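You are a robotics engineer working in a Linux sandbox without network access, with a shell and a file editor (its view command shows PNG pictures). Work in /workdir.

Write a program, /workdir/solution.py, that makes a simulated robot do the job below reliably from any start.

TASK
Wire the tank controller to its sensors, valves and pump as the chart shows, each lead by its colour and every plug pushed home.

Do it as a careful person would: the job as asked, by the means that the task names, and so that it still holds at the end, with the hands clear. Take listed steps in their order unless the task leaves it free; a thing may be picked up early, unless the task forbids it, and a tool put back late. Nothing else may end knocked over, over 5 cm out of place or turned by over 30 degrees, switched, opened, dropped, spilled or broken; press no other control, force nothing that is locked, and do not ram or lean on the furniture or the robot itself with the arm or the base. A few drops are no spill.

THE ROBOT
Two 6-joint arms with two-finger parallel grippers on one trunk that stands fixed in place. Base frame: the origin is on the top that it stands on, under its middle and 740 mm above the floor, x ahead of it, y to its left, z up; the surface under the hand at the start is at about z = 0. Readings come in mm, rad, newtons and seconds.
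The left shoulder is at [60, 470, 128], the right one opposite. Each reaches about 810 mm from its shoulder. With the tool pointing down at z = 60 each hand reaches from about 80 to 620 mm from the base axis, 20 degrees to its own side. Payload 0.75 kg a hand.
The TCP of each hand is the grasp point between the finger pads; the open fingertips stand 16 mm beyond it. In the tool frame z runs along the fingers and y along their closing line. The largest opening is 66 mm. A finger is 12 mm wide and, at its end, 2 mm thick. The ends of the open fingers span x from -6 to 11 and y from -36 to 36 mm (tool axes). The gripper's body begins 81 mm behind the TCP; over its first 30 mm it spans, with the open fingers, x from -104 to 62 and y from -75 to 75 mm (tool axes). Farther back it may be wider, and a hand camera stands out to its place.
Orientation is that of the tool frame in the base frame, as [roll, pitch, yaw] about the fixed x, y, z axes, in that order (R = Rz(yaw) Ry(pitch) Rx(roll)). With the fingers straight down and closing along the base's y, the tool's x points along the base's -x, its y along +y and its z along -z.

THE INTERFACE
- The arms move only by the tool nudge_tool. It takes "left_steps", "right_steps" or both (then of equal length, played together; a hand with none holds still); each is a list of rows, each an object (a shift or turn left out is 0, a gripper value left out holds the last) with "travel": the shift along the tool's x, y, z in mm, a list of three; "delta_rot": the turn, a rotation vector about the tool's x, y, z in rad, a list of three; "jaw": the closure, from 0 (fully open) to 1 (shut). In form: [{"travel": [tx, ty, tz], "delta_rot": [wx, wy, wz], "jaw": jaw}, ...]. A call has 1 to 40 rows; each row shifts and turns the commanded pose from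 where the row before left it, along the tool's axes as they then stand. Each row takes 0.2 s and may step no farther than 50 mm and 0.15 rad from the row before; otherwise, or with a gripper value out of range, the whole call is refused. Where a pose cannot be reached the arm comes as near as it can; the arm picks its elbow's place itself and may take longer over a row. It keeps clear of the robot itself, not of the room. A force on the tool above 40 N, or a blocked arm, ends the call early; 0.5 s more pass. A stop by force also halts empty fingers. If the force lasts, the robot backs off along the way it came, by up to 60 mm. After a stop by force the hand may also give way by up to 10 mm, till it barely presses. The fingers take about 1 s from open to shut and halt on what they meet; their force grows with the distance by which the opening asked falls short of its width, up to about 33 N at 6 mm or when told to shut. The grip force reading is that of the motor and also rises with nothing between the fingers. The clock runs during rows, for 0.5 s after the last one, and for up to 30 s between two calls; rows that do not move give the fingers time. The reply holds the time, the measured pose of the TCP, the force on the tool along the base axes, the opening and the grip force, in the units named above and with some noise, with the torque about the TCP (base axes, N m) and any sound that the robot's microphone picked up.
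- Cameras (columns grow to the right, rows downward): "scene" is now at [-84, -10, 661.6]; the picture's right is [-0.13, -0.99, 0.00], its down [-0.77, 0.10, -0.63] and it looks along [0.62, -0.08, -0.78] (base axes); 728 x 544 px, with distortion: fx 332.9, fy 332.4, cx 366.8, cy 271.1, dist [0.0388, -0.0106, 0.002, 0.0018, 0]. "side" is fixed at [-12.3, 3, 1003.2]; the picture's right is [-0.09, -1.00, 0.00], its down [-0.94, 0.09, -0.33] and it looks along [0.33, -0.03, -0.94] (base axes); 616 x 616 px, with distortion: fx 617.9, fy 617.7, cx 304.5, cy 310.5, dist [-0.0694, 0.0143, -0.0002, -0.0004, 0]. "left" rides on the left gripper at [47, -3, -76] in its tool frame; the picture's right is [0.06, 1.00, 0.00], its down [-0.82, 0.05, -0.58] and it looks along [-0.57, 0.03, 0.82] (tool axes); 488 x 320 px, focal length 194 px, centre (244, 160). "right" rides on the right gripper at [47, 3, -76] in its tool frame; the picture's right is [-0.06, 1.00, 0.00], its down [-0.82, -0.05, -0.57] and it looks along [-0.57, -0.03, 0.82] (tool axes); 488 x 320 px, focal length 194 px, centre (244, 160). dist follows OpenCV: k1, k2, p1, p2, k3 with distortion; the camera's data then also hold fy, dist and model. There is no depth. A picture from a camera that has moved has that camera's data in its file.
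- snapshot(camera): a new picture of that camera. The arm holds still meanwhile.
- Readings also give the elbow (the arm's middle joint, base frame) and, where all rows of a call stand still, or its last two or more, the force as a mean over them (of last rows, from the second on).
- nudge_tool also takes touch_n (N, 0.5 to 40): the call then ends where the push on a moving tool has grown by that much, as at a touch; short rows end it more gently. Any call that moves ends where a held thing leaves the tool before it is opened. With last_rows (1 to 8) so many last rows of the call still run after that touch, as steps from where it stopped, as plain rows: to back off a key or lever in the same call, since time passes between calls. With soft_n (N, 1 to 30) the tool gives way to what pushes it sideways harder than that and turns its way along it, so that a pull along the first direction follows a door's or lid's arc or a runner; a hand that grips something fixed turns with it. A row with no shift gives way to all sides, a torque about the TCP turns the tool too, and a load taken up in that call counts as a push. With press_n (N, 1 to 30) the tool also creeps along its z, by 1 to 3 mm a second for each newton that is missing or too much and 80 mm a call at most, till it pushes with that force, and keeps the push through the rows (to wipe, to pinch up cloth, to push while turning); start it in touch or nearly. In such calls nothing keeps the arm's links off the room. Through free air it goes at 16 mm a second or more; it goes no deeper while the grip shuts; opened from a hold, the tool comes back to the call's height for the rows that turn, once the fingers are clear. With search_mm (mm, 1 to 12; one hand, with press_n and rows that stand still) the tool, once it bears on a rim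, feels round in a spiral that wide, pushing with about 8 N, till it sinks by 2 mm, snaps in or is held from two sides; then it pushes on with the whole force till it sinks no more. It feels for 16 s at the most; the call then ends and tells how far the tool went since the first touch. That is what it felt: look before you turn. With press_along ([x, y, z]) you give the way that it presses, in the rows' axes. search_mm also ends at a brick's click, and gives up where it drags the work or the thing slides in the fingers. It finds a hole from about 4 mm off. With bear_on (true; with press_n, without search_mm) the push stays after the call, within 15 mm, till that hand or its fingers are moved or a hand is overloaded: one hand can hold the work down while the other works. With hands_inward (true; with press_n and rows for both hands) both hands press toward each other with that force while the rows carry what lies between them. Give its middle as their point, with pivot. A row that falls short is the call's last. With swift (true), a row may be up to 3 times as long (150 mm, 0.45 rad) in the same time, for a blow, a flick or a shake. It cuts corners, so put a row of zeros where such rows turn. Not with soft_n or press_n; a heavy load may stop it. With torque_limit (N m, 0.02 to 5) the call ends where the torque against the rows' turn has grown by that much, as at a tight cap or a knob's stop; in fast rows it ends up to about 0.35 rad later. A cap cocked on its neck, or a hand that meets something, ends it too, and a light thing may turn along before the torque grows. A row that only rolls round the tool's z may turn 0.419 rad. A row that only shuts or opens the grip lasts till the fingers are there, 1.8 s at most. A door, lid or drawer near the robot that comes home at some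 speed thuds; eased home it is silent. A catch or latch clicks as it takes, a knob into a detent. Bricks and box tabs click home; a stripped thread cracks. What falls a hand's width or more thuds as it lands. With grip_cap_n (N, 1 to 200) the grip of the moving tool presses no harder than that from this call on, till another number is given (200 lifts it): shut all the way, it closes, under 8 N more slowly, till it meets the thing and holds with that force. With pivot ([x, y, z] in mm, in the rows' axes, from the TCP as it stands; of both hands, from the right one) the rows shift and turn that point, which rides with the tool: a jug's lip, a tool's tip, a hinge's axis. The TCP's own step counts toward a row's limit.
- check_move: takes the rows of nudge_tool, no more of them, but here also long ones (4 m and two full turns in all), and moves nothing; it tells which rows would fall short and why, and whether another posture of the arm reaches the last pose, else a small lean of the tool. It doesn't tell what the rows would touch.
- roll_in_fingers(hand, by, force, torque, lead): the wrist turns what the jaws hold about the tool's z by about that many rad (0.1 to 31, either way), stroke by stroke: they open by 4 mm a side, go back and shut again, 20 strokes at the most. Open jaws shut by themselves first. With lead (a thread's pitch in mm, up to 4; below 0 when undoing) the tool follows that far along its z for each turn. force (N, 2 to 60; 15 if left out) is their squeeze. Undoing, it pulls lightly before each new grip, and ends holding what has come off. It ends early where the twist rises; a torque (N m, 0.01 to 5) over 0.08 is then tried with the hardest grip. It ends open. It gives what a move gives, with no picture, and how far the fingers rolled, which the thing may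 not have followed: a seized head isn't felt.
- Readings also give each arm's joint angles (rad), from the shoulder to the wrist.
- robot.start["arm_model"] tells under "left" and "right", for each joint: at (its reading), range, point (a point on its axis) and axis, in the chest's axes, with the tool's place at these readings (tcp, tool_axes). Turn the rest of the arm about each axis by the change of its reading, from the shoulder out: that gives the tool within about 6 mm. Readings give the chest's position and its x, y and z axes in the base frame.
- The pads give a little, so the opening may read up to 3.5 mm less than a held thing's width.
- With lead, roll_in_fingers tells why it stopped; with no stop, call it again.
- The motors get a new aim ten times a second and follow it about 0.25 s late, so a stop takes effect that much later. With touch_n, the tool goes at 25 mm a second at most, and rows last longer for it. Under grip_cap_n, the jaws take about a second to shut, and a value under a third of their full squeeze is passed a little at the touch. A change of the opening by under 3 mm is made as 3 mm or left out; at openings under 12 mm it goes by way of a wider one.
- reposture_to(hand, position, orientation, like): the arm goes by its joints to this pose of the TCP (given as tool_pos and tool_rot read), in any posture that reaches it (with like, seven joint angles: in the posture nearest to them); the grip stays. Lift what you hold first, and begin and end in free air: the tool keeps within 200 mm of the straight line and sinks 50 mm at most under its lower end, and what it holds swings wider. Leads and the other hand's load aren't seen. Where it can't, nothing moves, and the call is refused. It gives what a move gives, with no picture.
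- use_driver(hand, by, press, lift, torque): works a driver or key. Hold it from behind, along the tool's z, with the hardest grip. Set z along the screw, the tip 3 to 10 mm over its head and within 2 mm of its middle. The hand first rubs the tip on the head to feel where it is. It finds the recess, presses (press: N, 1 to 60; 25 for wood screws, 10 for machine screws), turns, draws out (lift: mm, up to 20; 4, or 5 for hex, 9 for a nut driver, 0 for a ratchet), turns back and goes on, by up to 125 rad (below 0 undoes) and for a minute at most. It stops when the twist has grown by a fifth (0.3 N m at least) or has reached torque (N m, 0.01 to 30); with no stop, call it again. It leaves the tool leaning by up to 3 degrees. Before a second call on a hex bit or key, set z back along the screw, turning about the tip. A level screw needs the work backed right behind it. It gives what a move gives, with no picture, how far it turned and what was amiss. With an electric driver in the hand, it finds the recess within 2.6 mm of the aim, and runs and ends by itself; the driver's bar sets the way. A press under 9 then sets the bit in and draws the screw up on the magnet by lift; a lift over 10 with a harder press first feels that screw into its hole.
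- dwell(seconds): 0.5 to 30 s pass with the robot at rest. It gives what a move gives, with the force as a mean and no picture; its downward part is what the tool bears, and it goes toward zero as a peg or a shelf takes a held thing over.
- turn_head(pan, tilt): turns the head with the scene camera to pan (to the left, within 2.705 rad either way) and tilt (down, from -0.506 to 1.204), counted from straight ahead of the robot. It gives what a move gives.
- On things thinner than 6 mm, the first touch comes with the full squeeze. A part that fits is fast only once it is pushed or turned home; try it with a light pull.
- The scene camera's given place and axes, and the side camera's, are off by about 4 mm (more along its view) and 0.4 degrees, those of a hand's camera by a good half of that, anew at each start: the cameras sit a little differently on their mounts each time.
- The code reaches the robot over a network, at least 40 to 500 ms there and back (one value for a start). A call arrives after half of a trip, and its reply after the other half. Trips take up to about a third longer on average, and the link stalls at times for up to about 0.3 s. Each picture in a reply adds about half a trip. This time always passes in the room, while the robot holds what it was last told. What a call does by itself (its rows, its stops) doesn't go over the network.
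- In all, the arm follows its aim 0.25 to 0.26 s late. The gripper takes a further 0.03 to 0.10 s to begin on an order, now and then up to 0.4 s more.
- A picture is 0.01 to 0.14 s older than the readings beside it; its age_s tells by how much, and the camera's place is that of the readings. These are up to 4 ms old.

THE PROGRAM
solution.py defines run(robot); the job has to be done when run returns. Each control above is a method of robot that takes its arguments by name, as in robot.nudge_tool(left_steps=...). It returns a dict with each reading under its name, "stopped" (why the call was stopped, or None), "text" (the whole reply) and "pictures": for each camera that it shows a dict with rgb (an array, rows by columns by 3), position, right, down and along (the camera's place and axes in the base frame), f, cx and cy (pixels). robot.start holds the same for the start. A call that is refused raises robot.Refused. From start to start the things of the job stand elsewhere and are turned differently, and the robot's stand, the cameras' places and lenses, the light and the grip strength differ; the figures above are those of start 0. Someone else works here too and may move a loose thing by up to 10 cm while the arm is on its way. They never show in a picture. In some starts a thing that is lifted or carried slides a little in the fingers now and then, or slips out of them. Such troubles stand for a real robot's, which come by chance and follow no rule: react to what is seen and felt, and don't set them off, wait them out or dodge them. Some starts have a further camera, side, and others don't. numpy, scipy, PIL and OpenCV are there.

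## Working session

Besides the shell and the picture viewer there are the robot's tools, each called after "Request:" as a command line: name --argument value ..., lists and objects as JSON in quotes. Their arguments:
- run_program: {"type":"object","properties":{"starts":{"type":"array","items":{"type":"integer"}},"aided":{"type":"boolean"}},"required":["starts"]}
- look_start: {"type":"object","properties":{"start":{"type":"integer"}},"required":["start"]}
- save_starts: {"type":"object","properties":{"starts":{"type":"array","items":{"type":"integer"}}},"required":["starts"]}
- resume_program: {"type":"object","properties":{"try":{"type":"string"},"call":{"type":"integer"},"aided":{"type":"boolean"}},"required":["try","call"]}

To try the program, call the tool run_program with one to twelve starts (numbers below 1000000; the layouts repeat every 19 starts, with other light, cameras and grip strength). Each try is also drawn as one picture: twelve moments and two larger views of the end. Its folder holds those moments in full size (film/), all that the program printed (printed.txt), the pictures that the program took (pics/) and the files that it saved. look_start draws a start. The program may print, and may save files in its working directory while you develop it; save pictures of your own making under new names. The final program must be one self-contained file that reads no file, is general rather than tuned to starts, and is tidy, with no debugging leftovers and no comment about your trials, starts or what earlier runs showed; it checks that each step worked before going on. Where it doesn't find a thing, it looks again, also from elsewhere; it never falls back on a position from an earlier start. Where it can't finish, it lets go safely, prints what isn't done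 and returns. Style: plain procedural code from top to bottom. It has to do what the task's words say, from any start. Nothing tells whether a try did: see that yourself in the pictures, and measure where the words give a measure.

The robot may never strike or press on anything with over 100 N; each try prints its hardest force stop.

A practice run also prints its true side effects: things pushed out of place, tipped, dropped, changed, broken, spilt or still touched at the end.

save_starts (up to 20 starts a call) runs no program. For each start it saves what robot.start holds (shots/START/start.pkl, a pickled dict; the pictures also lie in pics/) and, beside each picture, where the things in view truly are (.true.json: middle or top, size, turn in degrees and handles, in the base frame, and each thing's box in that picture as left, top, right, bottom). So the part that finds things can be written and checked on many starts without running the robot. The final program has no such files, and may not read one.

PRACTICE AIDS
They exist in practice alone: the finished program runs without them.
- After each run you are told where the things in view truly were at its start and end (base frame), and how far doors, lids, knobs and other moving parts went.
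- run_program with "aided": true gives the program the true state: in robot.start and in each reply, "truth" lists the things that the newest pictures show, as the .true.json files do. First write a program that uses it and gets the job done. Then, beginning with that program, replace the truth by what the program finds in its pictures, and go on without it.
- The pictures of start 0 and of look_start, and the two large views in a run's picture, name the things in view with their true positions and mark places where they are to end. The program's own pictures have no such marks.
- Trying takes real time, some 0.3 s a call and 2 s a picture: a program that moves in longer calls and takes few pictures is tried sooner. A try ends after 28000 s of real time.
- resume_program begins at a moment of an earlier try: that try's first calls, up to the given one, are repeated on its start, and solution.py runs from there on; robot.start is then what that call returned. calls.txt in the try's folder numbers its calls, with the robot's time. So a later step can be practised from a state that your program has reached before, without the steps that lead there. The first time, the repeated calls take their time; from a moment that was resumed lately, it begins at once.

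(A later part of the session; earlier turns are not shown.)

View /workdir/v/a.png

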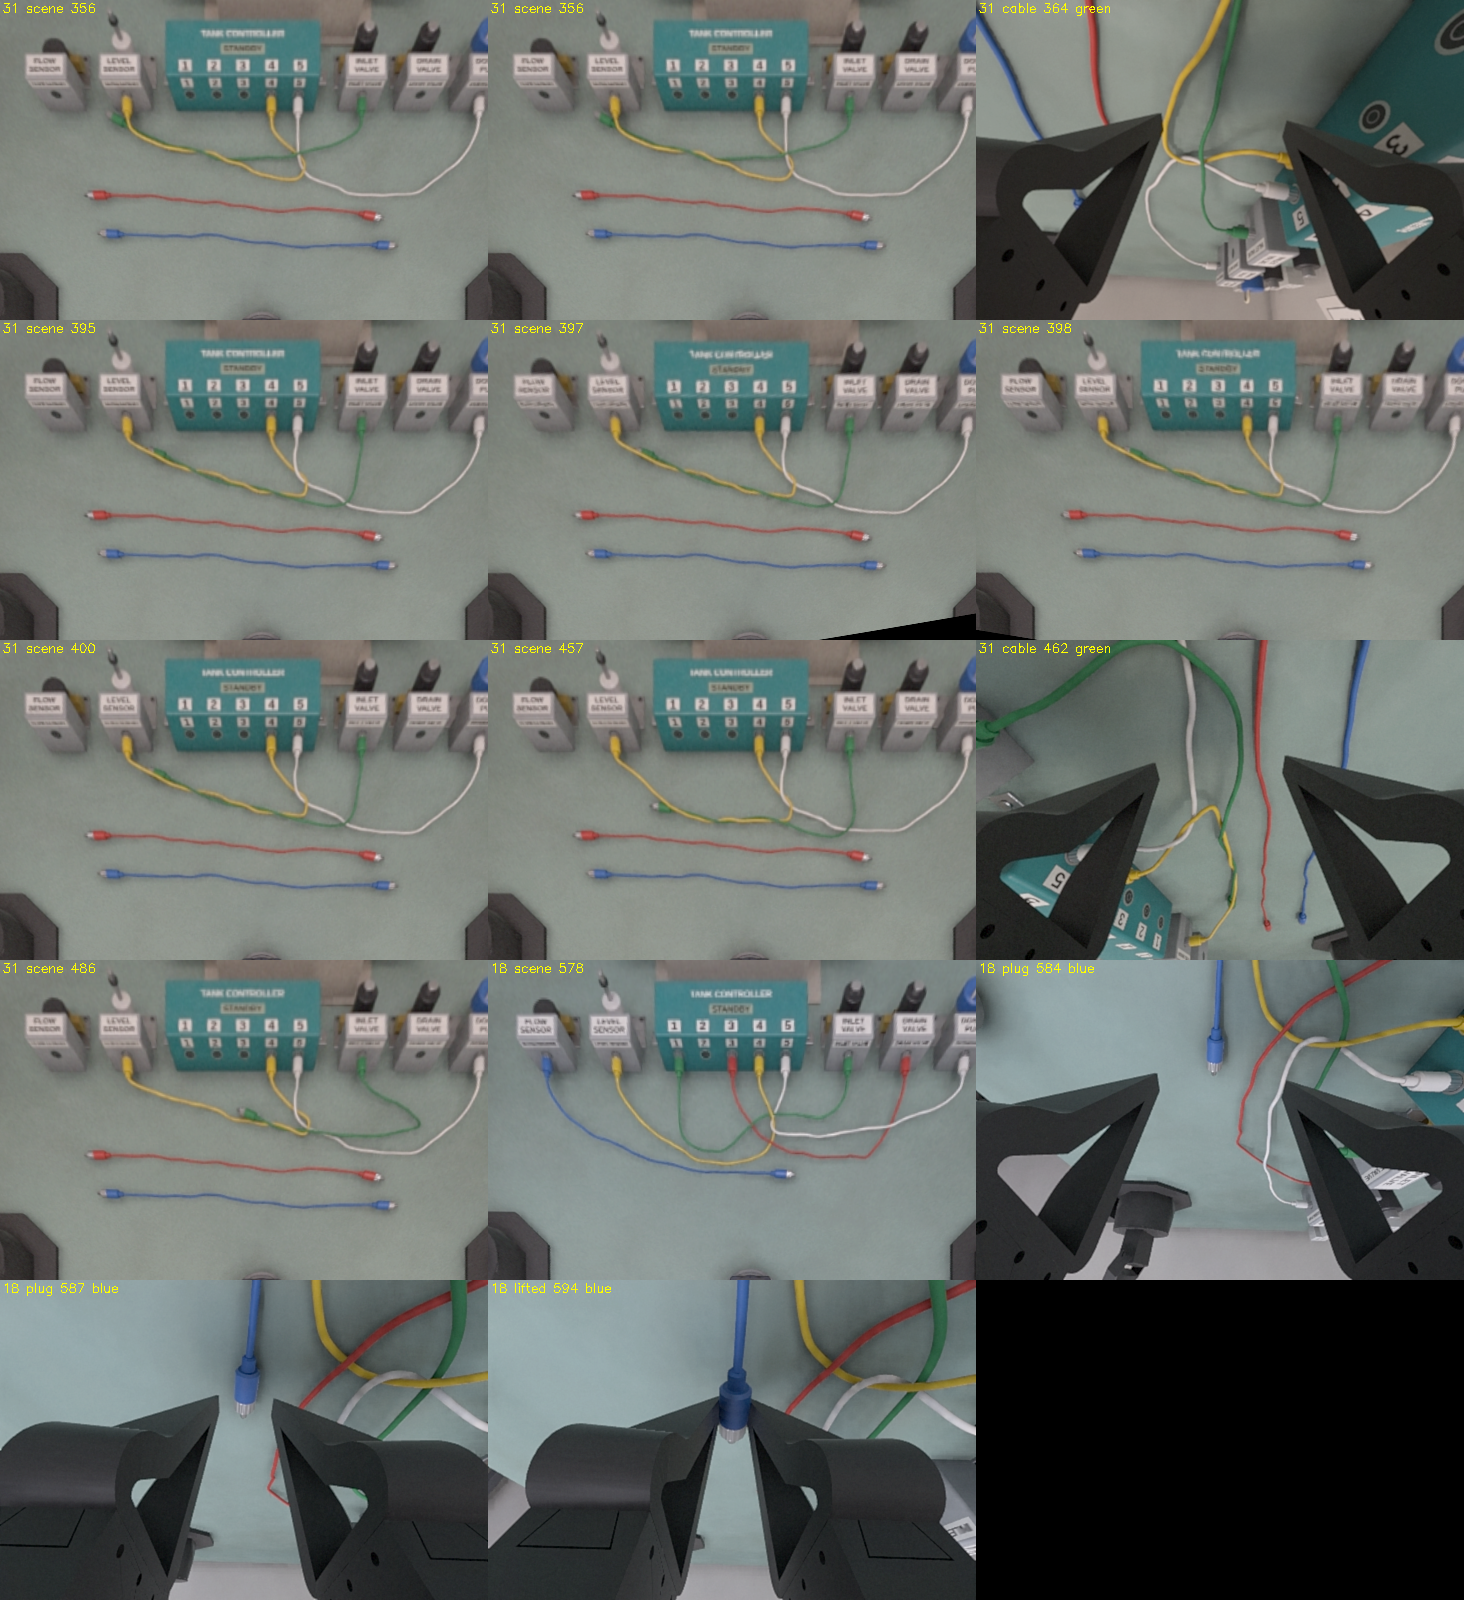

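```bash
cd /workdir; wc -l src/*.py; cat src/f_pick.py
```

```text
  250 src/a_base.py
  218 src/b_bench.py
  227 src/c_leads.py
  216 src/d_motion.py
  130 src/e_survey.py
  283 src/f_pick.py
  156 src/g_insert.py
  229 src/h_job.py
 1709 total


# ---------------------------------------------------------------- picking up a plug

PAD_MIDDLE, FINGER_END = 2.5, 16.0
LEAN = 0.26
HELD_WIDTH = 13.6
USUAL_HOLD = Record(centre=np.array([PAD_MIDDLE, 0, 10.0]), axis=tool_axes(0, LEAN).T @ X)

PLACES_ALONG = {0: 0, -4: 0.7, 3: 1.5, 13: 8, -16: 9}

# Ways to take a plug, with what speaks against each: lean, roll, place along the plug, opening,
# height of the fingertips over the mat, and half a turn of the hand.
GRASPS = [Record(lean=lean, roll=roll, along=along, opening=opening, floor=floor, flip=flip, cost=sum(costs))
          for (lean, roll, along, opening, floor, flip), costs in (
              zip(*choice) for choice in product(
                  ((LEAN, 0), (0.17, 1), (0.4, 1.5), (0.0, 6)), ((0, 0), (0.15, 1), (-0.15, 1), (0.3, 3), (-0.3, 3)),
                  PLACES_ALONG.items(), ((28, 0), (21, 0.8)), ((0, 0), (3.5, 2)),
                  ((0, 0), (np.pi, 10))))]


def backed_off(pose, distance):
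    return shifted(pose, -distance * pose[1][:, 2])


def grasp_pose(plug, grasp):
    """The tool's pose for a grasp, or None if the pads would not reach down to the plug's axis."""
    axes = tool_axes(heading_of(plug) + grasp.flip, grasp.lean, grasp.roll)
    tips = np.concatenate([finger_corners(grasp.opening, side)[:4] for side in (1, -1)]) - [PAD_MIDDLE, 0, FINGER_END]
    overlap = min((plug.centre[2] - grasp.floor + (tips @ axes[2]).min()) / -axes[2, 2], 7)
    if overlap < 1.5:
        return None
    return plug.centre + grasp.along * plug.axis - axes @ [PAD_MIDDLE, 0, FINGER_END - overlap], axes


def crowding(plug, grasp, clutter):
    """How much of other leads lies where the fingers come down and close."""
    if clutter is None:
        return 0
    across = np.linspace(BARREL_RADIUS + 2, grasp.opening / 2 + 4, 5)
    spots = np.array([(grasp.along + u, side * v, 0) for u in (-8, -4, 0, 4, 8) for v in across for side in (1, -1)])
    covered = clutter.shows(spots @ turn(Z * heading_of(plug)).T + plug.centre * [1, 1, 0] + 2.5 * Z).reshape(-1, 2)
    sides = np.minimum(covered.mean(0) * 6, 1)
    return np.inf if clutter.covers[grasp.along] else sides.sum() * (2 if grasp.floor else 5) + 12 * sides.min()


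def plan_grasp(arm, plug, clutter=None, tried=()):
    """The best grasp that the arm can make, or None."""
    crowd = {}
    for grasp in GRASPS:
        key = grasp.along, grasp.opening, grasp.floor
        crowd[key] = crowd[key] if key in crowd else crowding(plug, grasp, clutter) + 4 * tried.count(key)
    reachable = {}
    for cost, grasp in sorted(((g.cost + crowd[g.along, g.opening, g.floor], g) for g in GRASPS), key=lambda c: c[0]):
        pose, key = grasp_pose(plug, grasp), (grasp.lean, grasp.roll, grasp.flip)
        if pose is None or cost == np.inf:
            continue
        poses = [backed_off(pose, distance) for distance in (0, 15, 35, 90)]
        if key not in reachable:
            reachable[key] = posture(arm, poses[0]) is not None and posture(arm, poses[-1]) is not None
        if reachable[key] and clearance(arm, poses, hand_points(grasp.opening)).min() > 3.5:
            return Record(**{**vars(grasp), "cost": cost, "pose": pose})
    return None


def clutter_around(camera, images, plug, colour):
    """Which points show anything of a lead but this plug, and which leads cover the places to take it."""
    leads = np.max(list(images.values()), 0) * beside_plug(camera, plug)
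    return Record(shows=lambda points: (sample(leads, project(camera, points)) > 0.45) * (points[:, 0] < -2),
                  covers={along: cover_of(camera, images, plug, colour, along) for along in PLACES_ALONG})


def look_at_plug(job, arm, colour, plug, reach):
    """The plug near its expected place as the hand camera sees it, and the clutter around it.

    It is found by its colour and placed by its edges; in the hand's shadow the edges alone have to do.
    """
    camera, images = look_down(job, arm, plug.centre)
    found = find_plugs(camera, images[colour], plug.centre[:2] - reach, plug.centre[:2] + reach, plug.centre[2])
    found = [other for other in found if other.score > 0.45]
    record('plug', arm=arm.name, camera=camera, fit=arm.fit.copy(), colour=colour, expected=plug, found=found)  #DBG
    guesses = [plug, min(found, key=lambda other: np.linalg.norm(other.centre - plug.centre) - 100 * other.score, default=plug)]
    shifts, turns = np.mgrid[-6:6.1:0.5, -6:6.1:0.5, 0:1].reshape(3, -1).T, np.radians(np.arange(-12, 13, 2))[:, None] * Z
    plug = guesses[1]
    rough = plug  #DBG
    sharp = max((search_plug(camera, guess, shifts, turns) for guess in guesses
                 if np.linalg.norm(guess.centre - plug.centre) < 16), key=lambda other: other.score)
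    sharp = fit_plug(camera, sharp, np.array([3, 3, 0.7, 0.02, 0.02, 0.2]))
    if sharp.score > 0.6:
        sight = camera.position - sharp.centre
        plug = changed(sharp, np.r_[sight / sight[2] * max(BARREL_RADIUS - sharp.centre[2], 0), 0, 0, 0])
    elif not found:
        raise Trouble("the " + colour + " plug is not where it was")
    log('  seen', colour, plug.centre, round(np.degrees(heading_of(plug)), 1), 'rough %.2f fit %.2f' % (rough.score if found else 0, sharp.score), 'tilt %.1f' % np.degrees(plug.axis[2]), plug.centre - rough.centre)  #DBG
    return plug, clutter_around(camera, images, plug, colour)


def plug_in_hand(arm, picture):
    """Where the plug sits between the fingers, in the tool frame, or None if that isn't clear."""
    camera = in_tool(arm, picture)
    for around, along, up, pitch in ((arm.holding, 3, 2, 6), (USUAL_HOLD, 12, 6, 26)):
        shifts = np.mgrid[-along:along + 0.1:0.5, -0.7:0.8:0.7, -up:up + 0.1:1].reshape(3, -1).T
        hold = search_plug(camera, around, shifts, np.radians(np.arange(-pitch, pitch + 1, 2))[:, None] * Y)
        s = hold.score  #DBG
        hold = fit_plug(camera, hold, np.array([4, 1, 4, 0.01, 0.1, 0.01]))
        log('  in hand', hold.centre, 'lean %.1f yaw %.1f score %.2f %.2f' % (np.degrees(np.arcsin(hold.axis[2])), np.degrees(hold.axis[1]), s, hold.score), 'tip', pin_end(hold))  #DBG
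        if hold.score > 0.7:
            return hold
    return None


def held_plug(arm):
    """The plug in the fingers, in the bench frame."""
    position, axes = true_pose(arm)
    return Record(centre=position + axes @ arm.holding.centre, axis=axes @ arm.holding.axis)


def close_on(job, arm, pose, opening, plug):
    """Come down along the fingers to a pose and shut them on the plug there."""
    above = backed_off(pose, 18)
    travel(job, arm, above, opening, 0)
    settle(job, arm, above, FINGER_END * Z, [1.5, 1.5, 3])
    move(job, arm, pose, step=6, free=False)
    position, axes = true_pose(arm)
    log('  down', (position - pose[0]).round(1))  #DBG
    send(job, arm, [], 0, rest=1)
    arm.holding = Record(centre=axes.T @ (plug.centre - position) * [1, 0, 1], axis=unit(axes.T @ plug.axis * [1, 0, 1]))


def let_go(job, arm, opening=26.0):
    """Open the fingers where they are and draw them back."""
    for _ in range(3):
        send(job, arm, [], opening, rest=1)
        if arm.opening > opening - 5:
            break
    arm.holding = None
    move(job, arm, backed_off(true_pose(arm), 45))


def drags_cable(job, arm, picture):
    """Whether a cable is pinched with the held plug: unlike one on the mat, it stays in view when the hand moves."""
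    start, sides = true_pose(arm), cables_beside(arm, picture)
    inward = 1 if start[0][0] < -110 else -0.7
    for shift in ((14 * inward, 22, 5), (30 * inward, -16, 10), (0, -26, 5)):
        pose = shifted(start, shift)
        if sides.any() and posture(arm, pose) is not None and clearance(arm, [pose], hand_points(HELD_WIDTH))[0] > 10:
            move(job, arm, pose)
            sides &= cables_beside(arm, hand_picture(job, arm))
            record('beside', arm=arm.name, camera=hand_picture(job, arm), sides=sides.copy()); log('  beside', sides)  #DBG
    return sides.sum() == 1


def pick_up(job, arm, colour, plug, tried):
    """Look at the plug from above, close in, take it and lift it.

    Tells whether it sits in the fingers as it should; a plug that comes up tangled is a trouble.
    """
    clutter = None
    for distance, reach in ((90, 110), (35, 25), (0, 0)):
        grasp = plan_grasp(arm, plug, clutter, tried)
        if grasp is None:
            raise HemmedIn("the fingers cannot get at the " + colour + " plug", clutter and clutter.covers[0])
        log('  grasp', {k: round(float(v), 2) for k, v in vars(grasp).items() if k != 'pose'}, clutter and clutter.covers[0])  #DBG
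        if distance:
            travel(job, arm, backed_off(grasp.pose, distance), WIDEST if distance > 50 else grasp.opening,
                   0 if clutter else 95)
            plug, clutter = look_at_plug(job, arm, colour, plug, reach)
    tried.append((grasp.along, grasp.opening, grasp.floor))
    arm.picked_at = plug
    close_on(job, arm, backed_off(grasp.pose, 0 if grasp.floor else -1), grasp.opening, plug)
    if arm.opening > 4:
        move(job, arm, backed_off(grasp.pose, 40))
    log('  holding', arm.opening, arm.holding.centre, round(np.degrees(np.arcsin(arm.holding.axis[2])), 1))  #DBG
    if arm.opening < 4:
        raise Trouble("the " + colour + " plug was missed")
    if abs(grasp.along) > 6 or abs(arm.opening - HELD_WIDTH) > 1.2:
        raise Trouble("the " + colour + " plug was not taken by its barrel alone")
    if grasp.flip:
        return False
    camera, images = look_down(job, arm, plug.centre)
    record('lifted', arm=arm.name, camera=camera, fit=arm.fit.copy(), colour=colour, holding=arm.holding)  #DBG
    arm.holding = plug_in_hand(arm, camera) or arm.holding
    if cover_of(camera, images, held_plug(arm), colour, grasp.along) or (len(tried) < 5 and drags_cable(job, arm, camera)):
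        raise Trouble("a cable came up with the " + colour + " plug")
    return -0.05 < arm.holding.axis[2] < 0.43


def lay_down_pose(arm, spot, heading):
    """The tool's pose that lays the held plug on the mat."""
    hold = arm.holding
    flip = np.pi * (hold.axis[0] > 0)
    axes = tool_axes(heading + flip, np.clip(np.arctan(-hold.axis[2] / hold.axis[0]), -0.1, 0.45))
    position = np.r_[spot, BARREL_RADIUS + 0.5] - axes @ hold.centre
    return raised((position, axes), FINGER_END + 2)


def lay_down(job, arm, spots):
    """Lay the held plug on the first of these spots that the arm can get to."""
    for spot, heading in spots:
        pose = lay_down_pose(arm, spot, heading)
        poses = [pose, backed_off(pose, 45)]
        if all(posture(arm, each) is not None for each in poses) and clearance(arm, poses, hand_points(26)).min() > 6:
            log('  lay down', spot, heading)  #DBG
            travel(job, arm, poses[1], height=70)
            move(job, arm, pose, step=12, free=False)
            let_go(job, arm)
            return
    raise Trouble("there is no room to lay the plug down")


# ---------------------------------------------------------------- freeing a plug that is hemmed in

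CABLE_OPENING = 22.0
LEAD_REACH = 400.0


def cable_pose(arm, stretch, shift):
    """The tool's pose with its fingertips on the mat around a cable, such that it can also go by shift; or None."""
    for lean, flip in product((0.1, 0.25), (0, np.pi)):
        axes = tool_axes(heading_of(stretch) + flip, lean)
        pose = (stretch.centre * [1, 1, 0] - axes @ [PAD_MIDDLE, 0, FINGER_END - 1], axes)
        poses = [backed_off(shifted(pose, share * shift), distance) for share in (0, 0.5, 1) for distance in (0, 60)]
        if (all(posture(arm, each) is not None for each in poses)
                and clearance(arm, poses, hand_points(CABLE_OPENING)).min() > 8):
            return pose
    return None


def shifts_of(lengths):
    return np.array([length * turn(Z * a) @ X for length in lengths for a in np.arange(16) * np.pi / 8])


def pulls(stretches, end, room, anchors, reach):
    """Ways to draw a cable's end to where there is room, within reach of its seated end: cost, stretch and shift."""
    shifts = shifts_of((60, 90, 130, 180))
    for stretch in stretches:
        trail = np.linalg.norm((stretch.centre - end)[:2])
        targets = stretch.centre + shifts
        ways = unit((targets - end) * [1, 1, 0])
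        ends = targets - trail * ways
        gaps = np.min([room(ends + along * ways) for along in (-25, 0, 20)], 0)
        costs = trail / 20 + np.linalg.norm(shifts, axis=1) / 10 - np.minimum(gaps, 32) - 20 * stretch.score
        good = (((ends - end) * ways).sum(1) > 45) & (ends[:, 0] < -55) & (np.abs(targets[:, 0] + 175) < 115)
        for anchor in anchors:
            slack = max(reach - 1.4 * trail, np.linalg.norm(stretch.centre - anchor))
            good &= np.linalg.norm(targets - anchor, axis=1) < slack
        yield from ((cost, stretch, shift) for cost, shift in zip(costs[good], shifts[good]) if trail > 35)


def shoves(stretches, plug, anchors):
    """Ways to move a cable sideways off a plug without tugging at its seated ends: cost, stretch to take and shift."""
    shifts = shifts_of((35, 50, 70))
    for stretch in stretches:
        trail = np.linalg.norm((stretch.centre - plug.centre)[:2])
        targets = stretch.centre + shifts
        gaps = np.abs(np.cross(stretch.axis, shifts)[:, 2]) * (1 - trail / 160) - BARREL_RADIUS
        costs = trail / 8 + np.linalg.norm(shifts, axis=1) / 10 - np.minimum(gaps, 32) - 20 * stretch.score + 15
        over_own_cable = unit(plug.centre - stretch.centre) @ plug.axis > 0.93
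        costs += 22 * over_own_cable
        good = (gaps > 10) & (np.linalg.norm(targets - plug.centre, axis=1) > max(trail, 50) - 10) & (targets[:, 0] < -25)
        for anchor in anchors:
            good &= np.linalg.norm(targets - anchor, axis=1) < 1.1 * np.linalg.norm(stretch.centre - anchor) + 6
        yield from ((cost, stretch, shift) for cost, shift in zip(costs[good], shifts[good]) if trail > 35)


def pull_cable(job, arm, colour, stretch, shift):
    """Take a cable where the hand camera sees it, and move it along the mat."""
    travel(job, arm, backed_off(cable_pose(arm, stretch, shift), 55), WIDEST)
    camera, images = look_down(job, arm, stretch.centre)
    found = [other for other in find_stretches(camera, images, colour, stretch.centre - 30, stretch.centre + 30)
             if other.score > 0.3]
    record('cable', arm=arm.name, camera=camera, fit=arm.fit.copy(), colour=colour, expected=stretch, found=found)  #DBG
    found.sort(key=lambda other: np.linalg.norm(other.centre - stretch.centre) - 40 * other.score)
    pose = cable_pose(arm, found[0], shift) if found else None
    if pose is None:
        raise Trouble("the " + colour + " cable cannot be taken")
    close_on(job, arm, pose, CABLE_OPENING, found[0])
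    log('  PULL', found[0].centre, shift, arm.opening)  #DBG
    try:
        move(job, arm, shifted(pose, 10 * Z))
        move(job, arm, shifted(pose, shift + 6 * Z), step=16)
    finally:
        let_go(job, arm, CABLE_OPENING)
```

```bash
cd /workdir; cat src/d_motion.py; cat src/h_job.py
```

```text
# ---------------------------------------------------------------- keeping clear of the equipment

def hand_points(opening):
    """Points on the hand in the tool frame."""
    parts = [HAND_BODY]
    for side in (1, -1):
        tip, middle, root = finger_corners(opening, side).reshape(3, 4, 3)
        parts += [tip + share * (middle - tip) for share in np.linspace(0, 1, 7)] + [root]
    return np.concatenate(parts)


def equipment_boxes(arm):
    """Two corners each of the controller, the chart, the devices, their tall parts and the places of seated plugs."""
    boxes = [[(0, -125, 0), (90, 125, CONTROLLER_HEIGHT)], [(150, -300, 0), (320, 300, 400)]]
    for y in arm.fit[DEVICES]:
        boxes += [[(0, y - 33, 0), (44, y + 33, DEVICE_HEIGHT)], [(40, y - 30, 0), (115, y + 30, 135)]]
    for y in socket_places(arm.fit)[sorted(arm.seated)]:
        boxes += [[(-42, y - 8, SOCKET_HEIGHT - 8), (0, y + 8, SOCKET_HEIGHT + 8)]]
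    return np.array(boxes)


def clearance(arm, poses, points):
    """For each pose, the least distance of these points of the tool frame from the equipment."""
    boxes = equipment_boxes(arm)
    gaps = []
    for position, axes in poses:
        places = (position + points @ axes.T)[:, None]
        gaps.append(np.linalg.norm(places - np.clip(places, boxes[:, 0], boxes[:, 1]), axis=2).min())
    return np.array(gaps)


# ---------------------------------------------------------------- moving the arms
# A joint rests short of its command by its sag and its friction; commands are set ahead by as much.

FRICTION, FRICTION_PER_SAG = 2.6e-3, 0.56
SAG_PER_MM = np.array([0, 4.0, 2.9, 14, 7, 0]) * 1e-5
STIFFNESS = np.array([75, 250, 250, 70, 135, 9]) * 1e3
WIDEST = 66.0


def sag_of(arm, joints):
    _, axes, jacobian = forward(arm, joints)
    return SAG_PER_MM * (jacobian[2] + np.cross(jacobian[3:].T, -150 * axes[:, 2])[:, 2])


def lead_of(arm, joints, way):
    """How far the command must be ahead of joints that last moved this way."""
    sag = sag_of(arm, joints)
    return sag + way * (FRICTION + FRICTION_PER_SAG * np.abs(sag)) + np.where(way > 0, *arm.drag)


def send(job, arm, commands, opening=None, rest=0):
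    """Command a series of joint angles, and listen for a plug's snap."""
    rows = []
    for joints in commands:
        (start, axes), goal = arm.command, forward(arm, joints)[:2]
        spin = turn_vector(axes.T @ goal[1])
        count = int(max(np.linalg.norm(goal[0] - start) / 49, np.linalg.norm(spin) / 0.148)) + 1
        for _ in range(count):
            rows.append({"travel": (axes.T @ (goal[0] - start) / count).tolist(), "delta_rot": (spin / count).tolist()})
            axes = axes @ turn(spin / count)
        arm.command = goal
    rows = (rows or [{}]) + [{}] * rest
    if opening is not None:
        rows[0] = {**rows[0], "jaw": 1 - opening / WIDEST}
    arm.parked = False
    for first in range(0, len(rows), 40):
        reply = job.robot.nudge_tool(**{arm.name + "_steps": rows[first:first + 40]})
        note_readings(arm, reply)
        arm.snapped |= any(line.startswith("heard") and "snap" in line for line in reply["text"].splitlines())
        arm.stopped = reply["stopped"] or "out of reach" in reply["text"]
        if arm.stopped:
            log('STOPPED', arm.stopped)  #DBG
            arm.command = forward(arm, arm.joints + sag_of(arm, arm.joints))[:2]
            break


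def follow(job, arm, path, opening=None, rest=0, free=True):
    """Move the joints along a path; in free air, learn from where they come to rest."""
    commands, last, moved = [], arm.joints, np.zeros(6, bool)
    for joints in path:
        moving = np.abs(joints - last) > 8e-4
        arm.way = np.where(moving, np.sign(joints - last), arm.way)
        last, moved = np.where(moving, joints, last), moved | moving
        commands.append(joints + lead_of(arm, joints, arm.way))
    before = arm.joints  #DBG
    send(job, arm, commands, opening, rest)
    record('move', arm=arm.name, before=before, path=path, commands=commands, way=arm.way, drag=arm.drag.copy(), joints=arm.joints, free=free, rest=rest)  #DBG
    if free and arm.stopped:
        raise Trouble("the " + arm.name + " arm met something")
    if free:
        arm.drag += 0.5 * np.clip(path[-1] - arm.joints, -0.004, 0.004) * moved * np.array([arm.way > 0, arm.way < 0])
        arm.drag = np.clip(arm.drag, -0.015, 0.015)


def unwound(arm, pose):
    """Heading, lean and roll of a pose, with the heading within half a turn of the arm's bearing."""
    angles = tool_angles(pose[1])
    around = bearing(arm, to_base(arm.fit[BENCH], pose)) - arm.fit[BENCH][2]
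    return np.r_[around + wrap(angles[0] - around), angles[1:]]


def line(arm, start, goal, step=28.0):
    """Poses from start to goal, easing off at both ends."""
    first, last = unwound(arm, start), unwound(arm, goal)
    count = int(max(np.linalg.norm(goal[0] - start[0]) / step, np.abs(last - first).max() / 0.1) + 1.5)
    shares = (1 - np.cos(np.pi * np.arange(1, count + 1) / count)) / 2
    return [(start[0] + share * (goal[0] - start[0]), tool_axes(*(first + share * (last - first)))) for share in shares]


def route(arm, stops, step=28.0):
    """Poses on straight lines from the tool's pose through these stops."""
    return [pose for start, goal in zip([true_pose(arm)] + stops, stops) for pose in line(arm, start, goal, step)]


def trace(arm, poses):
    """The joint path through these poses, or None."""
    path = [arm.joints]
    for pose in poses:
        path.append(posture(arm, pose, path[-1], bend=0.2, tilt=0.05, gap=-4))
        if path[-1] is None or np.abs(path[-1] - path[-2]).max() > 0.6:
            return None
    return path[1:]


def move(job, arm, goal, step=28.0, **how):
    """Go straight to a pose."""
    path = trace(arm, route(arm, [goal], step))
    if path is None:
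        raise Trouble("the " + arm.name + " arm cannot get there")
    follow(job, arm, path, **how)


def raised(pose, height):
    return shifted(pose, Z * max(height - pose[0][2], 0))


def travel(job, arm, goal, opening=None, height=95.0, rest=0):
    """Go to a pose over the leads and clear of the equipment."""
    start = true_pose(arm)
    points = hand_points(max(arm.opening, opening or 0))
    if arm.holding:
        points = np.r_[points, [pin_end(arm.holding)]]
    needed = min(14, clearance(arm, [start, goal], points).min() - 1)
    for extra, back in ((0, 0), (0, 50), (40, 0), (40, 50), (90, 0), (90, 90)):
        ends = [raised(pose, height + extra) for pose in (start, goal)]
        away = [shifted(pose, -X * np.clip(pose[0][0] + 50 + back, 0, back)) for pose in ends]
        stops = [start]
        for stop in (ends[0], away[0], away[1], ends[1], goal):
            if np.linalg.norm(stop[0] - stops[-1][0]) > 3 or stop is goal:
                stops.append(stop)
        poses = route(arm, stops[1:])
        path = trace(arm, poses) if clearance(arm, poses, points).min() >= needed else None
        if path is not None:
            follow(job, arm, path, opening, rest)
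            return
    raise Trouble("the " + arm.name + " arm finds no clear way")


def settle(job, arm, goal, point, tolerance):
    """Correct the tool until a point of its frame is within tolerance (along x, y, z) of where goal has it."""
    for attempt in range(6):
        position, axes = true_pose(arm)
        error = position + axes @ point - goal[0] - goal[1] @ point
        log('  settle', error.round(1))  #DBG
        if attempt > 1 and np.linalg.norm(error) > 7:
            raise Trouble("something holds the " + arm.name + " hand back")
        if np.linalg.norm(error / tolerance) < 1 + 0.15 * attempt:
            break
        move(job, arm, goal)


def park(job, arm):
    """Take the arm out of the head camera's view; the last step also makes its commanded pose known exactly."""
    if arm.parked:
        return
    home = (arm.points[0] * [1, 1, 0] + [200, 0, 280], FINGERS_DOWN)
    for _ in range(0 if arm.command is None else 3):
        try:
            travel(job, arm, to_bench(arm.fit[BENCH], shifted(home, -15 * Z)), WIDEST, height=130)
            break
        except Trouble:
            log('PARK TROUBLE')  #DBG
            outward = X * np.clip(-110 - true_pose(arm)[0][0], -20, 20)
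            send(job, arm, [inverse(arm, shifted(arm.read, outward + 40 * Z), arm.joints)[0]])
    note_readings(arm, job.robot.reposture_to(hand=arm.name, position=home[0].tolist(), orientation=[np.pi, 0, np.pi]))
    arm.command, arm.parked = home, True
    arm.drag = np.clip(arm.drag, -0.004, 0.004)


def hand_picture(job, arm):
    camera = make_camera(job.robot.snapshot(camera=arm.name)["pictures"][arm.name])
    axes = camera.axes @ arm.mount[1].T
    camera.joints = inverse(arm, (camera.position - axes @ arm.mount[0], axes), arm.joints)[0]
    camera.opening = arm.opening
    return camera


def look_down(job, arm, centre):
    """A picture of the hand camera at its true place, and its colour images judged by the mat around centre."""
    picture = hand_picture(job, arm)
    camera = on_hand(arm, picture)
    return camera, colour_images(camera, free_of_fingers(arm, picture, 1), centre, 70)


def head_picture(job, pan=0.0, tilt=0.95):
    """A picture of the whole bench, with both arms out of the way."""
    for arm in job.arms:
        park(job, arm)
    if job.head != (pan, tilt):
        job.robot.turn_head(pan=pan, tilt=tilt)
        job.head = (pan, tilt)
    camera = make_camera(job.robot.snapshot(camera="scene")["pictures"]["scene"])
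    return placed(camera, *to_bench(job.bench, (camera.position, camera.axes)))


# ---------------------------------------------------------------- the job

MAT_LOW, MAT_HIGH = np.array([-420, -720]), np.array([0, 720])


def look_over(job, view=HEAD_VIEWS[0]):
    """A picture of the head camera with a colour image for every lead."""
    camera = head_picture(job, *view)
    camera.images = colour_images(camera, np.ones(camera.rgb.shape[:2], np.float32), -150 * X, 250)
    record('scene', camera=placed(camera, camera.position, camera.axes), seated=dict(job.seated), bench=job.bench)  #DBG
    return camera


def seated_ends(job, colour):
    """Where the barrels of a lead's seated plugs are."""
    return [socket_place(job.arms[0], socket) - COLLAR_END * X for socket in job.seated if job.seated[socket] == colour]


def loose_plugs(job, scene, colour):
    """The plugs of a lead that lie on the mat."""
    seated = [project(scene, end) for end in seated_ends(job, colour)]
    plugs = [plug for plug in find_plugs(scene, scene.images[colour], MAT_LOW, MAT_HIGH, BARREL_RADIUS)
             if plug.score > 0.5 and all(np.linalg.norm(project(scene, plug.centre) - pixel) > 8 for pixel in seated)]
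    return plugs[:2 - len(seated)]


def free_room(job, scene, colour):
    """A function that gives for points on the mat the distance to the nearest lead of another colour.

    The mat close to the shoulders, where the hands work badly, counts as taken.
    """
    others = rectify(scene, other_leads(scene.images, colour), np.r_[MAT_LOW, CABLE_RADIUS], 2 * X, 2 * Y,
                     (MAT_HIGH - MAT_LOW) // 2)
    for arm in job.arms:
        shoulder = to_bench(job.bench, (arm.points[0], FINGERS_DOWN))[0]
        cv2.circle(others, ((shoulder[:2] - MAT_LOW) / 2).astype(int).tolist(), 85, 1, -1)
    room = 2 * distance_transform_edt(others < 0.35)
    return lambda points: nearest(room, (points[..., :2] - MAT_LOW) / 2)


def free_spots(job, scene, colour, plug, takers, limit=np.inf):
    """Places and headings at most limit from a plug to lay it down where one of these arms can take it, the best first."""
    room, anchors = free_room(job, scene, colour), seated_ends(job, colour)
    spots = np.mgrid[-280:-69:10, -600:601:10].reshape(2, -1).T
    spots = spots[np.linalg.norm(spots - plug.centre[:2] - [min(limit / 3, 25), 0], axis=1) < limit]
    for anchor in anchors:
        spots = spots[np.linalg.norm(spots - anchor[:2], axis=1) < LEAD_REACH]
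    gaps = np.min([room(spots + along * plug.axis[:2]) for along in (-18, 0, 18)], 0)
    spots = spots[np.argsort(np.linalg.norm(spots - plug.centre[:2], axis=1) / 8 - np.minimum(gaps, 35))]
    for spot, heading in product(spots, heading_of(plug) + np.array([0, 0.6, -0.6, 1.2, -1.2])):
        pose = grasp_pose(Record(centre=np.r_[spot, BARREL_RADIUS], axis=turn(Z * heading) @ X), GRASPS[0])
        if any(all(posture(arm, backed_off(pose, distance), bend=0.9) is not None for distance in (0, 90)) for arm in takers):
            yield spot, heading


def arms_for(job, socket):
    """The arms that can push a plug into a socket, the nearest first."""
    y = socket_place(job.arms[0], socket)[1] + job.bench[1]
    arms = [arm for arm in job.arms if plan_insertion(arm, USUAL_HOLD, socket) is not None]
    return sorted(arms, key=lambda arm: abs(y - arm.points[0, 1]))


def choose_arm(job, plug, socket):
    """The arm that takes the plug best, preferring one that also reaches the socket."""
    choices = []
    for arm in job.arms:
        grasp, roll = plan_grasp(arm, plug), plan_insertion(arm, USUAL_HOLD, socket)
        if grasp is not None:
            away = abs(socket_place(arm, socket)[1] + job.bench[1] - arm.points[0, 1])
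            choices.append((grasp.cost + (30 if roll is None else 10 * abs(roll)) + away / 100, arm))
    if not choices:
        raise HemmedIn("neither hand can get at the plug")
    return min(choices, key=lambda choice: choice[0])[1]


def put_away(job, spots_for=lambda arm: ()):
    """Lay down whatever a hand holds: on one of these spots, or else close to where it is."""
    for arm in job.arms:
        if arm.holding and arm.opening > 4:
            plug = held_plug(arm)
            nearby = [(np.array([min(plug.centre[0], -80) - back, plug.centre[1] + arm.side * aside]), heading_of(plug))
                      for aside in (0, 50, -50, 100) for back in (0, 40, 80)]
            for spots in (spots_for(arm), nearby):
                with suppress(Trouble):
                    if arm.holding:
                        lay_down(job, arm, spots)
        if arm.holding:
            log('  DROP', arm.opening)  #DBG
            with suppress(Trouble):
                let_go(job, arm)


def free_plug(job, scene, colour, plug, cover, taken):
    """Bring this plug, or else the lead's end that is out of sight, into the open.

    Either its own cable is pulled or the one that covers it, and not again at a place already taken.
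    """
    def stretches_of(name, least=0.3):
        return [stretch for stretch in find_stretches(scene, scene.images, name, MAT_LOW, MAT_HIGH - [40, 0])[::3]
                if stretch.score > least]

    anchors, cable = seated_ends(job, colour), stretches_of(colour, -np.inf)
    if plug is None and not cable:
        raise Trouble("the " + colour + " lead is not to be seen")
    end = plug or max(cable, key=lambda stretch: np.linalg.norm(stretch.centre - (anchors + [cable[0].centre])[0]))
    options = [(colour, *option) for option in pulls(stretches_of(colour), end.centre, free_room(job, scene, colour),
                                                     anchors, LEAD_REACH + 20 if plug else 0)]
    if cover:
        options += [(cover, *option) for option in shoves(stretches_of(cover), end, seated_ends(job, cover))]
    options.sort(key=lambda option: option[1] + 25 * sum(np.linalg.norm(option[2].centre - place) < 35 for place in taken))
    for name, _, stretch, shift in options[:1500:3]:
        for arm in sorted(job.arms, key=lambda arm: -arm.side * (stretch.centre[1] + job.bench[1])):
            if cable_pose(arm, stretch, shift) is not None:
                log('  FREE', name, arm.name, stretch.centre, shift, round(_, 1))  #DBG
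                taken.append(stretch.centre)
                pull_cable(job, arm, name, stretch, shift)
                return
    raise Trouble("the " + colour + " plug cannot be freed")


def find_loose_plug(job, colour, socket, failures):
    """A picture of the bench and a loose plug of this colour or None: the one toward the socket, unless it keeps failing."""
    for view in HEAD_VIEWS:
        scene = look_over(job, view)
        plugs = loose_plugs(job, scene, colour)
        log('connect', colour, socket, [(plug.centre.round(), round(np.degrees(heading_of(plug))), round(plug.score, 2)) for plug in plugs])  #DBG
        if plugs:
            break
    side = np.sign(socket_place(job.arms[0], socket)[1]) * (-1) ** (failures // 4)
    return scene, max(plugs, key=lambda plug: side * plug.centre[1], default=None)


def connect(job, colour, socket):
    """Put a loose plug of this colour into the socket."""
    tried, taken, hindrance, failures = [], [], None, 0
    for _ in range(12):
        scene, plug = find_loose_plug(job, colour, socket, failures)
        try:
            if plug is None or hindrance:
                cover, hindrance = getattr(hindrance, "cover", None), None
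                free_plug(job, scene, colour, plug, cover, taken)
                continue
            arm = choose_arm(job, plug, socket)
            if pick_up(job, arm, colour, plug, tried) and plan_insertion(arm, arm.holding, socket) is not None:
                insert(job, arm, colour, socket)
            else:
                lay_down(job, arm, free_spots(job, scene, colour, plug, arms_for(job, socket)))
        except Trouble as trouble:
            log('TROUBLE', trouble)  #DBG
            failures += 1
            hindrance = trouble if failures % 4 and (isinstance(trouble, HemmedIn) or failures % 4 == 3) else None
            # Close to where the plug was taken, so that nothing that came along with it is tugged at.
            put_away(job, lambda arm: free_spots(job, scene, colour, arm.picked_at, [arm], 70))
        if socket in job.seated:
            return


def check_plugs(job):
    """Look at every seated plug and push it again if it stands out; gives the sockets that are in order."""
    good = set()
    for arm in job.arms:
        park(job, arm)
    for arm in job.arms:
        sockets = [socket for socket in job.seated if (arms_for(job, socket) + job.arms)[0] is arm]
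        for socket in sorted(sockets, key=lambda socket: arm.side * socket_place(arm, socket)[1]):
            log('connect', 'check', socket)  #DBG
            for pushes_left in (2, 1, 0):
                try:
                    found = look_at_socket(job, arm, job.seated[socket], socket)
                    if found is None:
                        del job.seated[socket]
                        break
                    if found[1] < 1.2:
                        good.add(socket)
                        break
                    if pushes_left:
                        push_again(job, arm, socket, *found)
                except Trouble:
                    log('TROUBLE in check')  #DBG
                    park(job, arm)
        park(job, arm)
    return good


def wire_up(job, wires):
    """Connect the leads, those nearest to the equipment first; gives the sockets that are in order."""
    for _ in range(3):
        waiting = [wire for wire in wires if wire.device not in job.seated or wire.port not in job.seated]
        while waiting:
            scene = look_over(job)
            wire = max(waiting, key=lambda wire: max((plug.centre[0] for plug in loose_plugs(job, scene, wire.colour)),
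                                                     default=0))
            waiting.remove(wire)
            for socket in (wire.device, wire.port):
                if socket not in job.seated:
                    connect(job, wire.colour, socket)
        good = check_plugs(job)
        if len(job.seated) == 2 * len(wires):
            break
    return good


def run(robot):
    seated = {}
    job = Record(robot=robot, arms=[make_arm(robot.start, name, seated) for name in ("left", "right")],
                 bench=np.zeros(3), head=None, names={}, seated=seated)
    try:
        find_bench(job)
        for arm in job.arms:
            survey(job, arm)
            park(job, arm)
        wires = read_chart(job)
        good = wire_up(job, wires)
        look_over(job)  #DBG
    except (Trouble, robot.Refused) as trouble:
        print("Not done: the wiring was broken off, as", trouble)
        with suppress(Trouble, robot.Refused):
            put_away(job)
            for arm in job.arms:
                park(job, arm)
        return
    for wire in wires:
        for socket, name in ((wire.port, "port %d" % (wire.port + 1)), (wire.device, "its device")):
            if socket not in good:
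                print("Not done: the", wire.colour, "lead is not home in", name)
    if len(good) == 2 * len(wires):
        print("All leads are wired and pushed home.")
```

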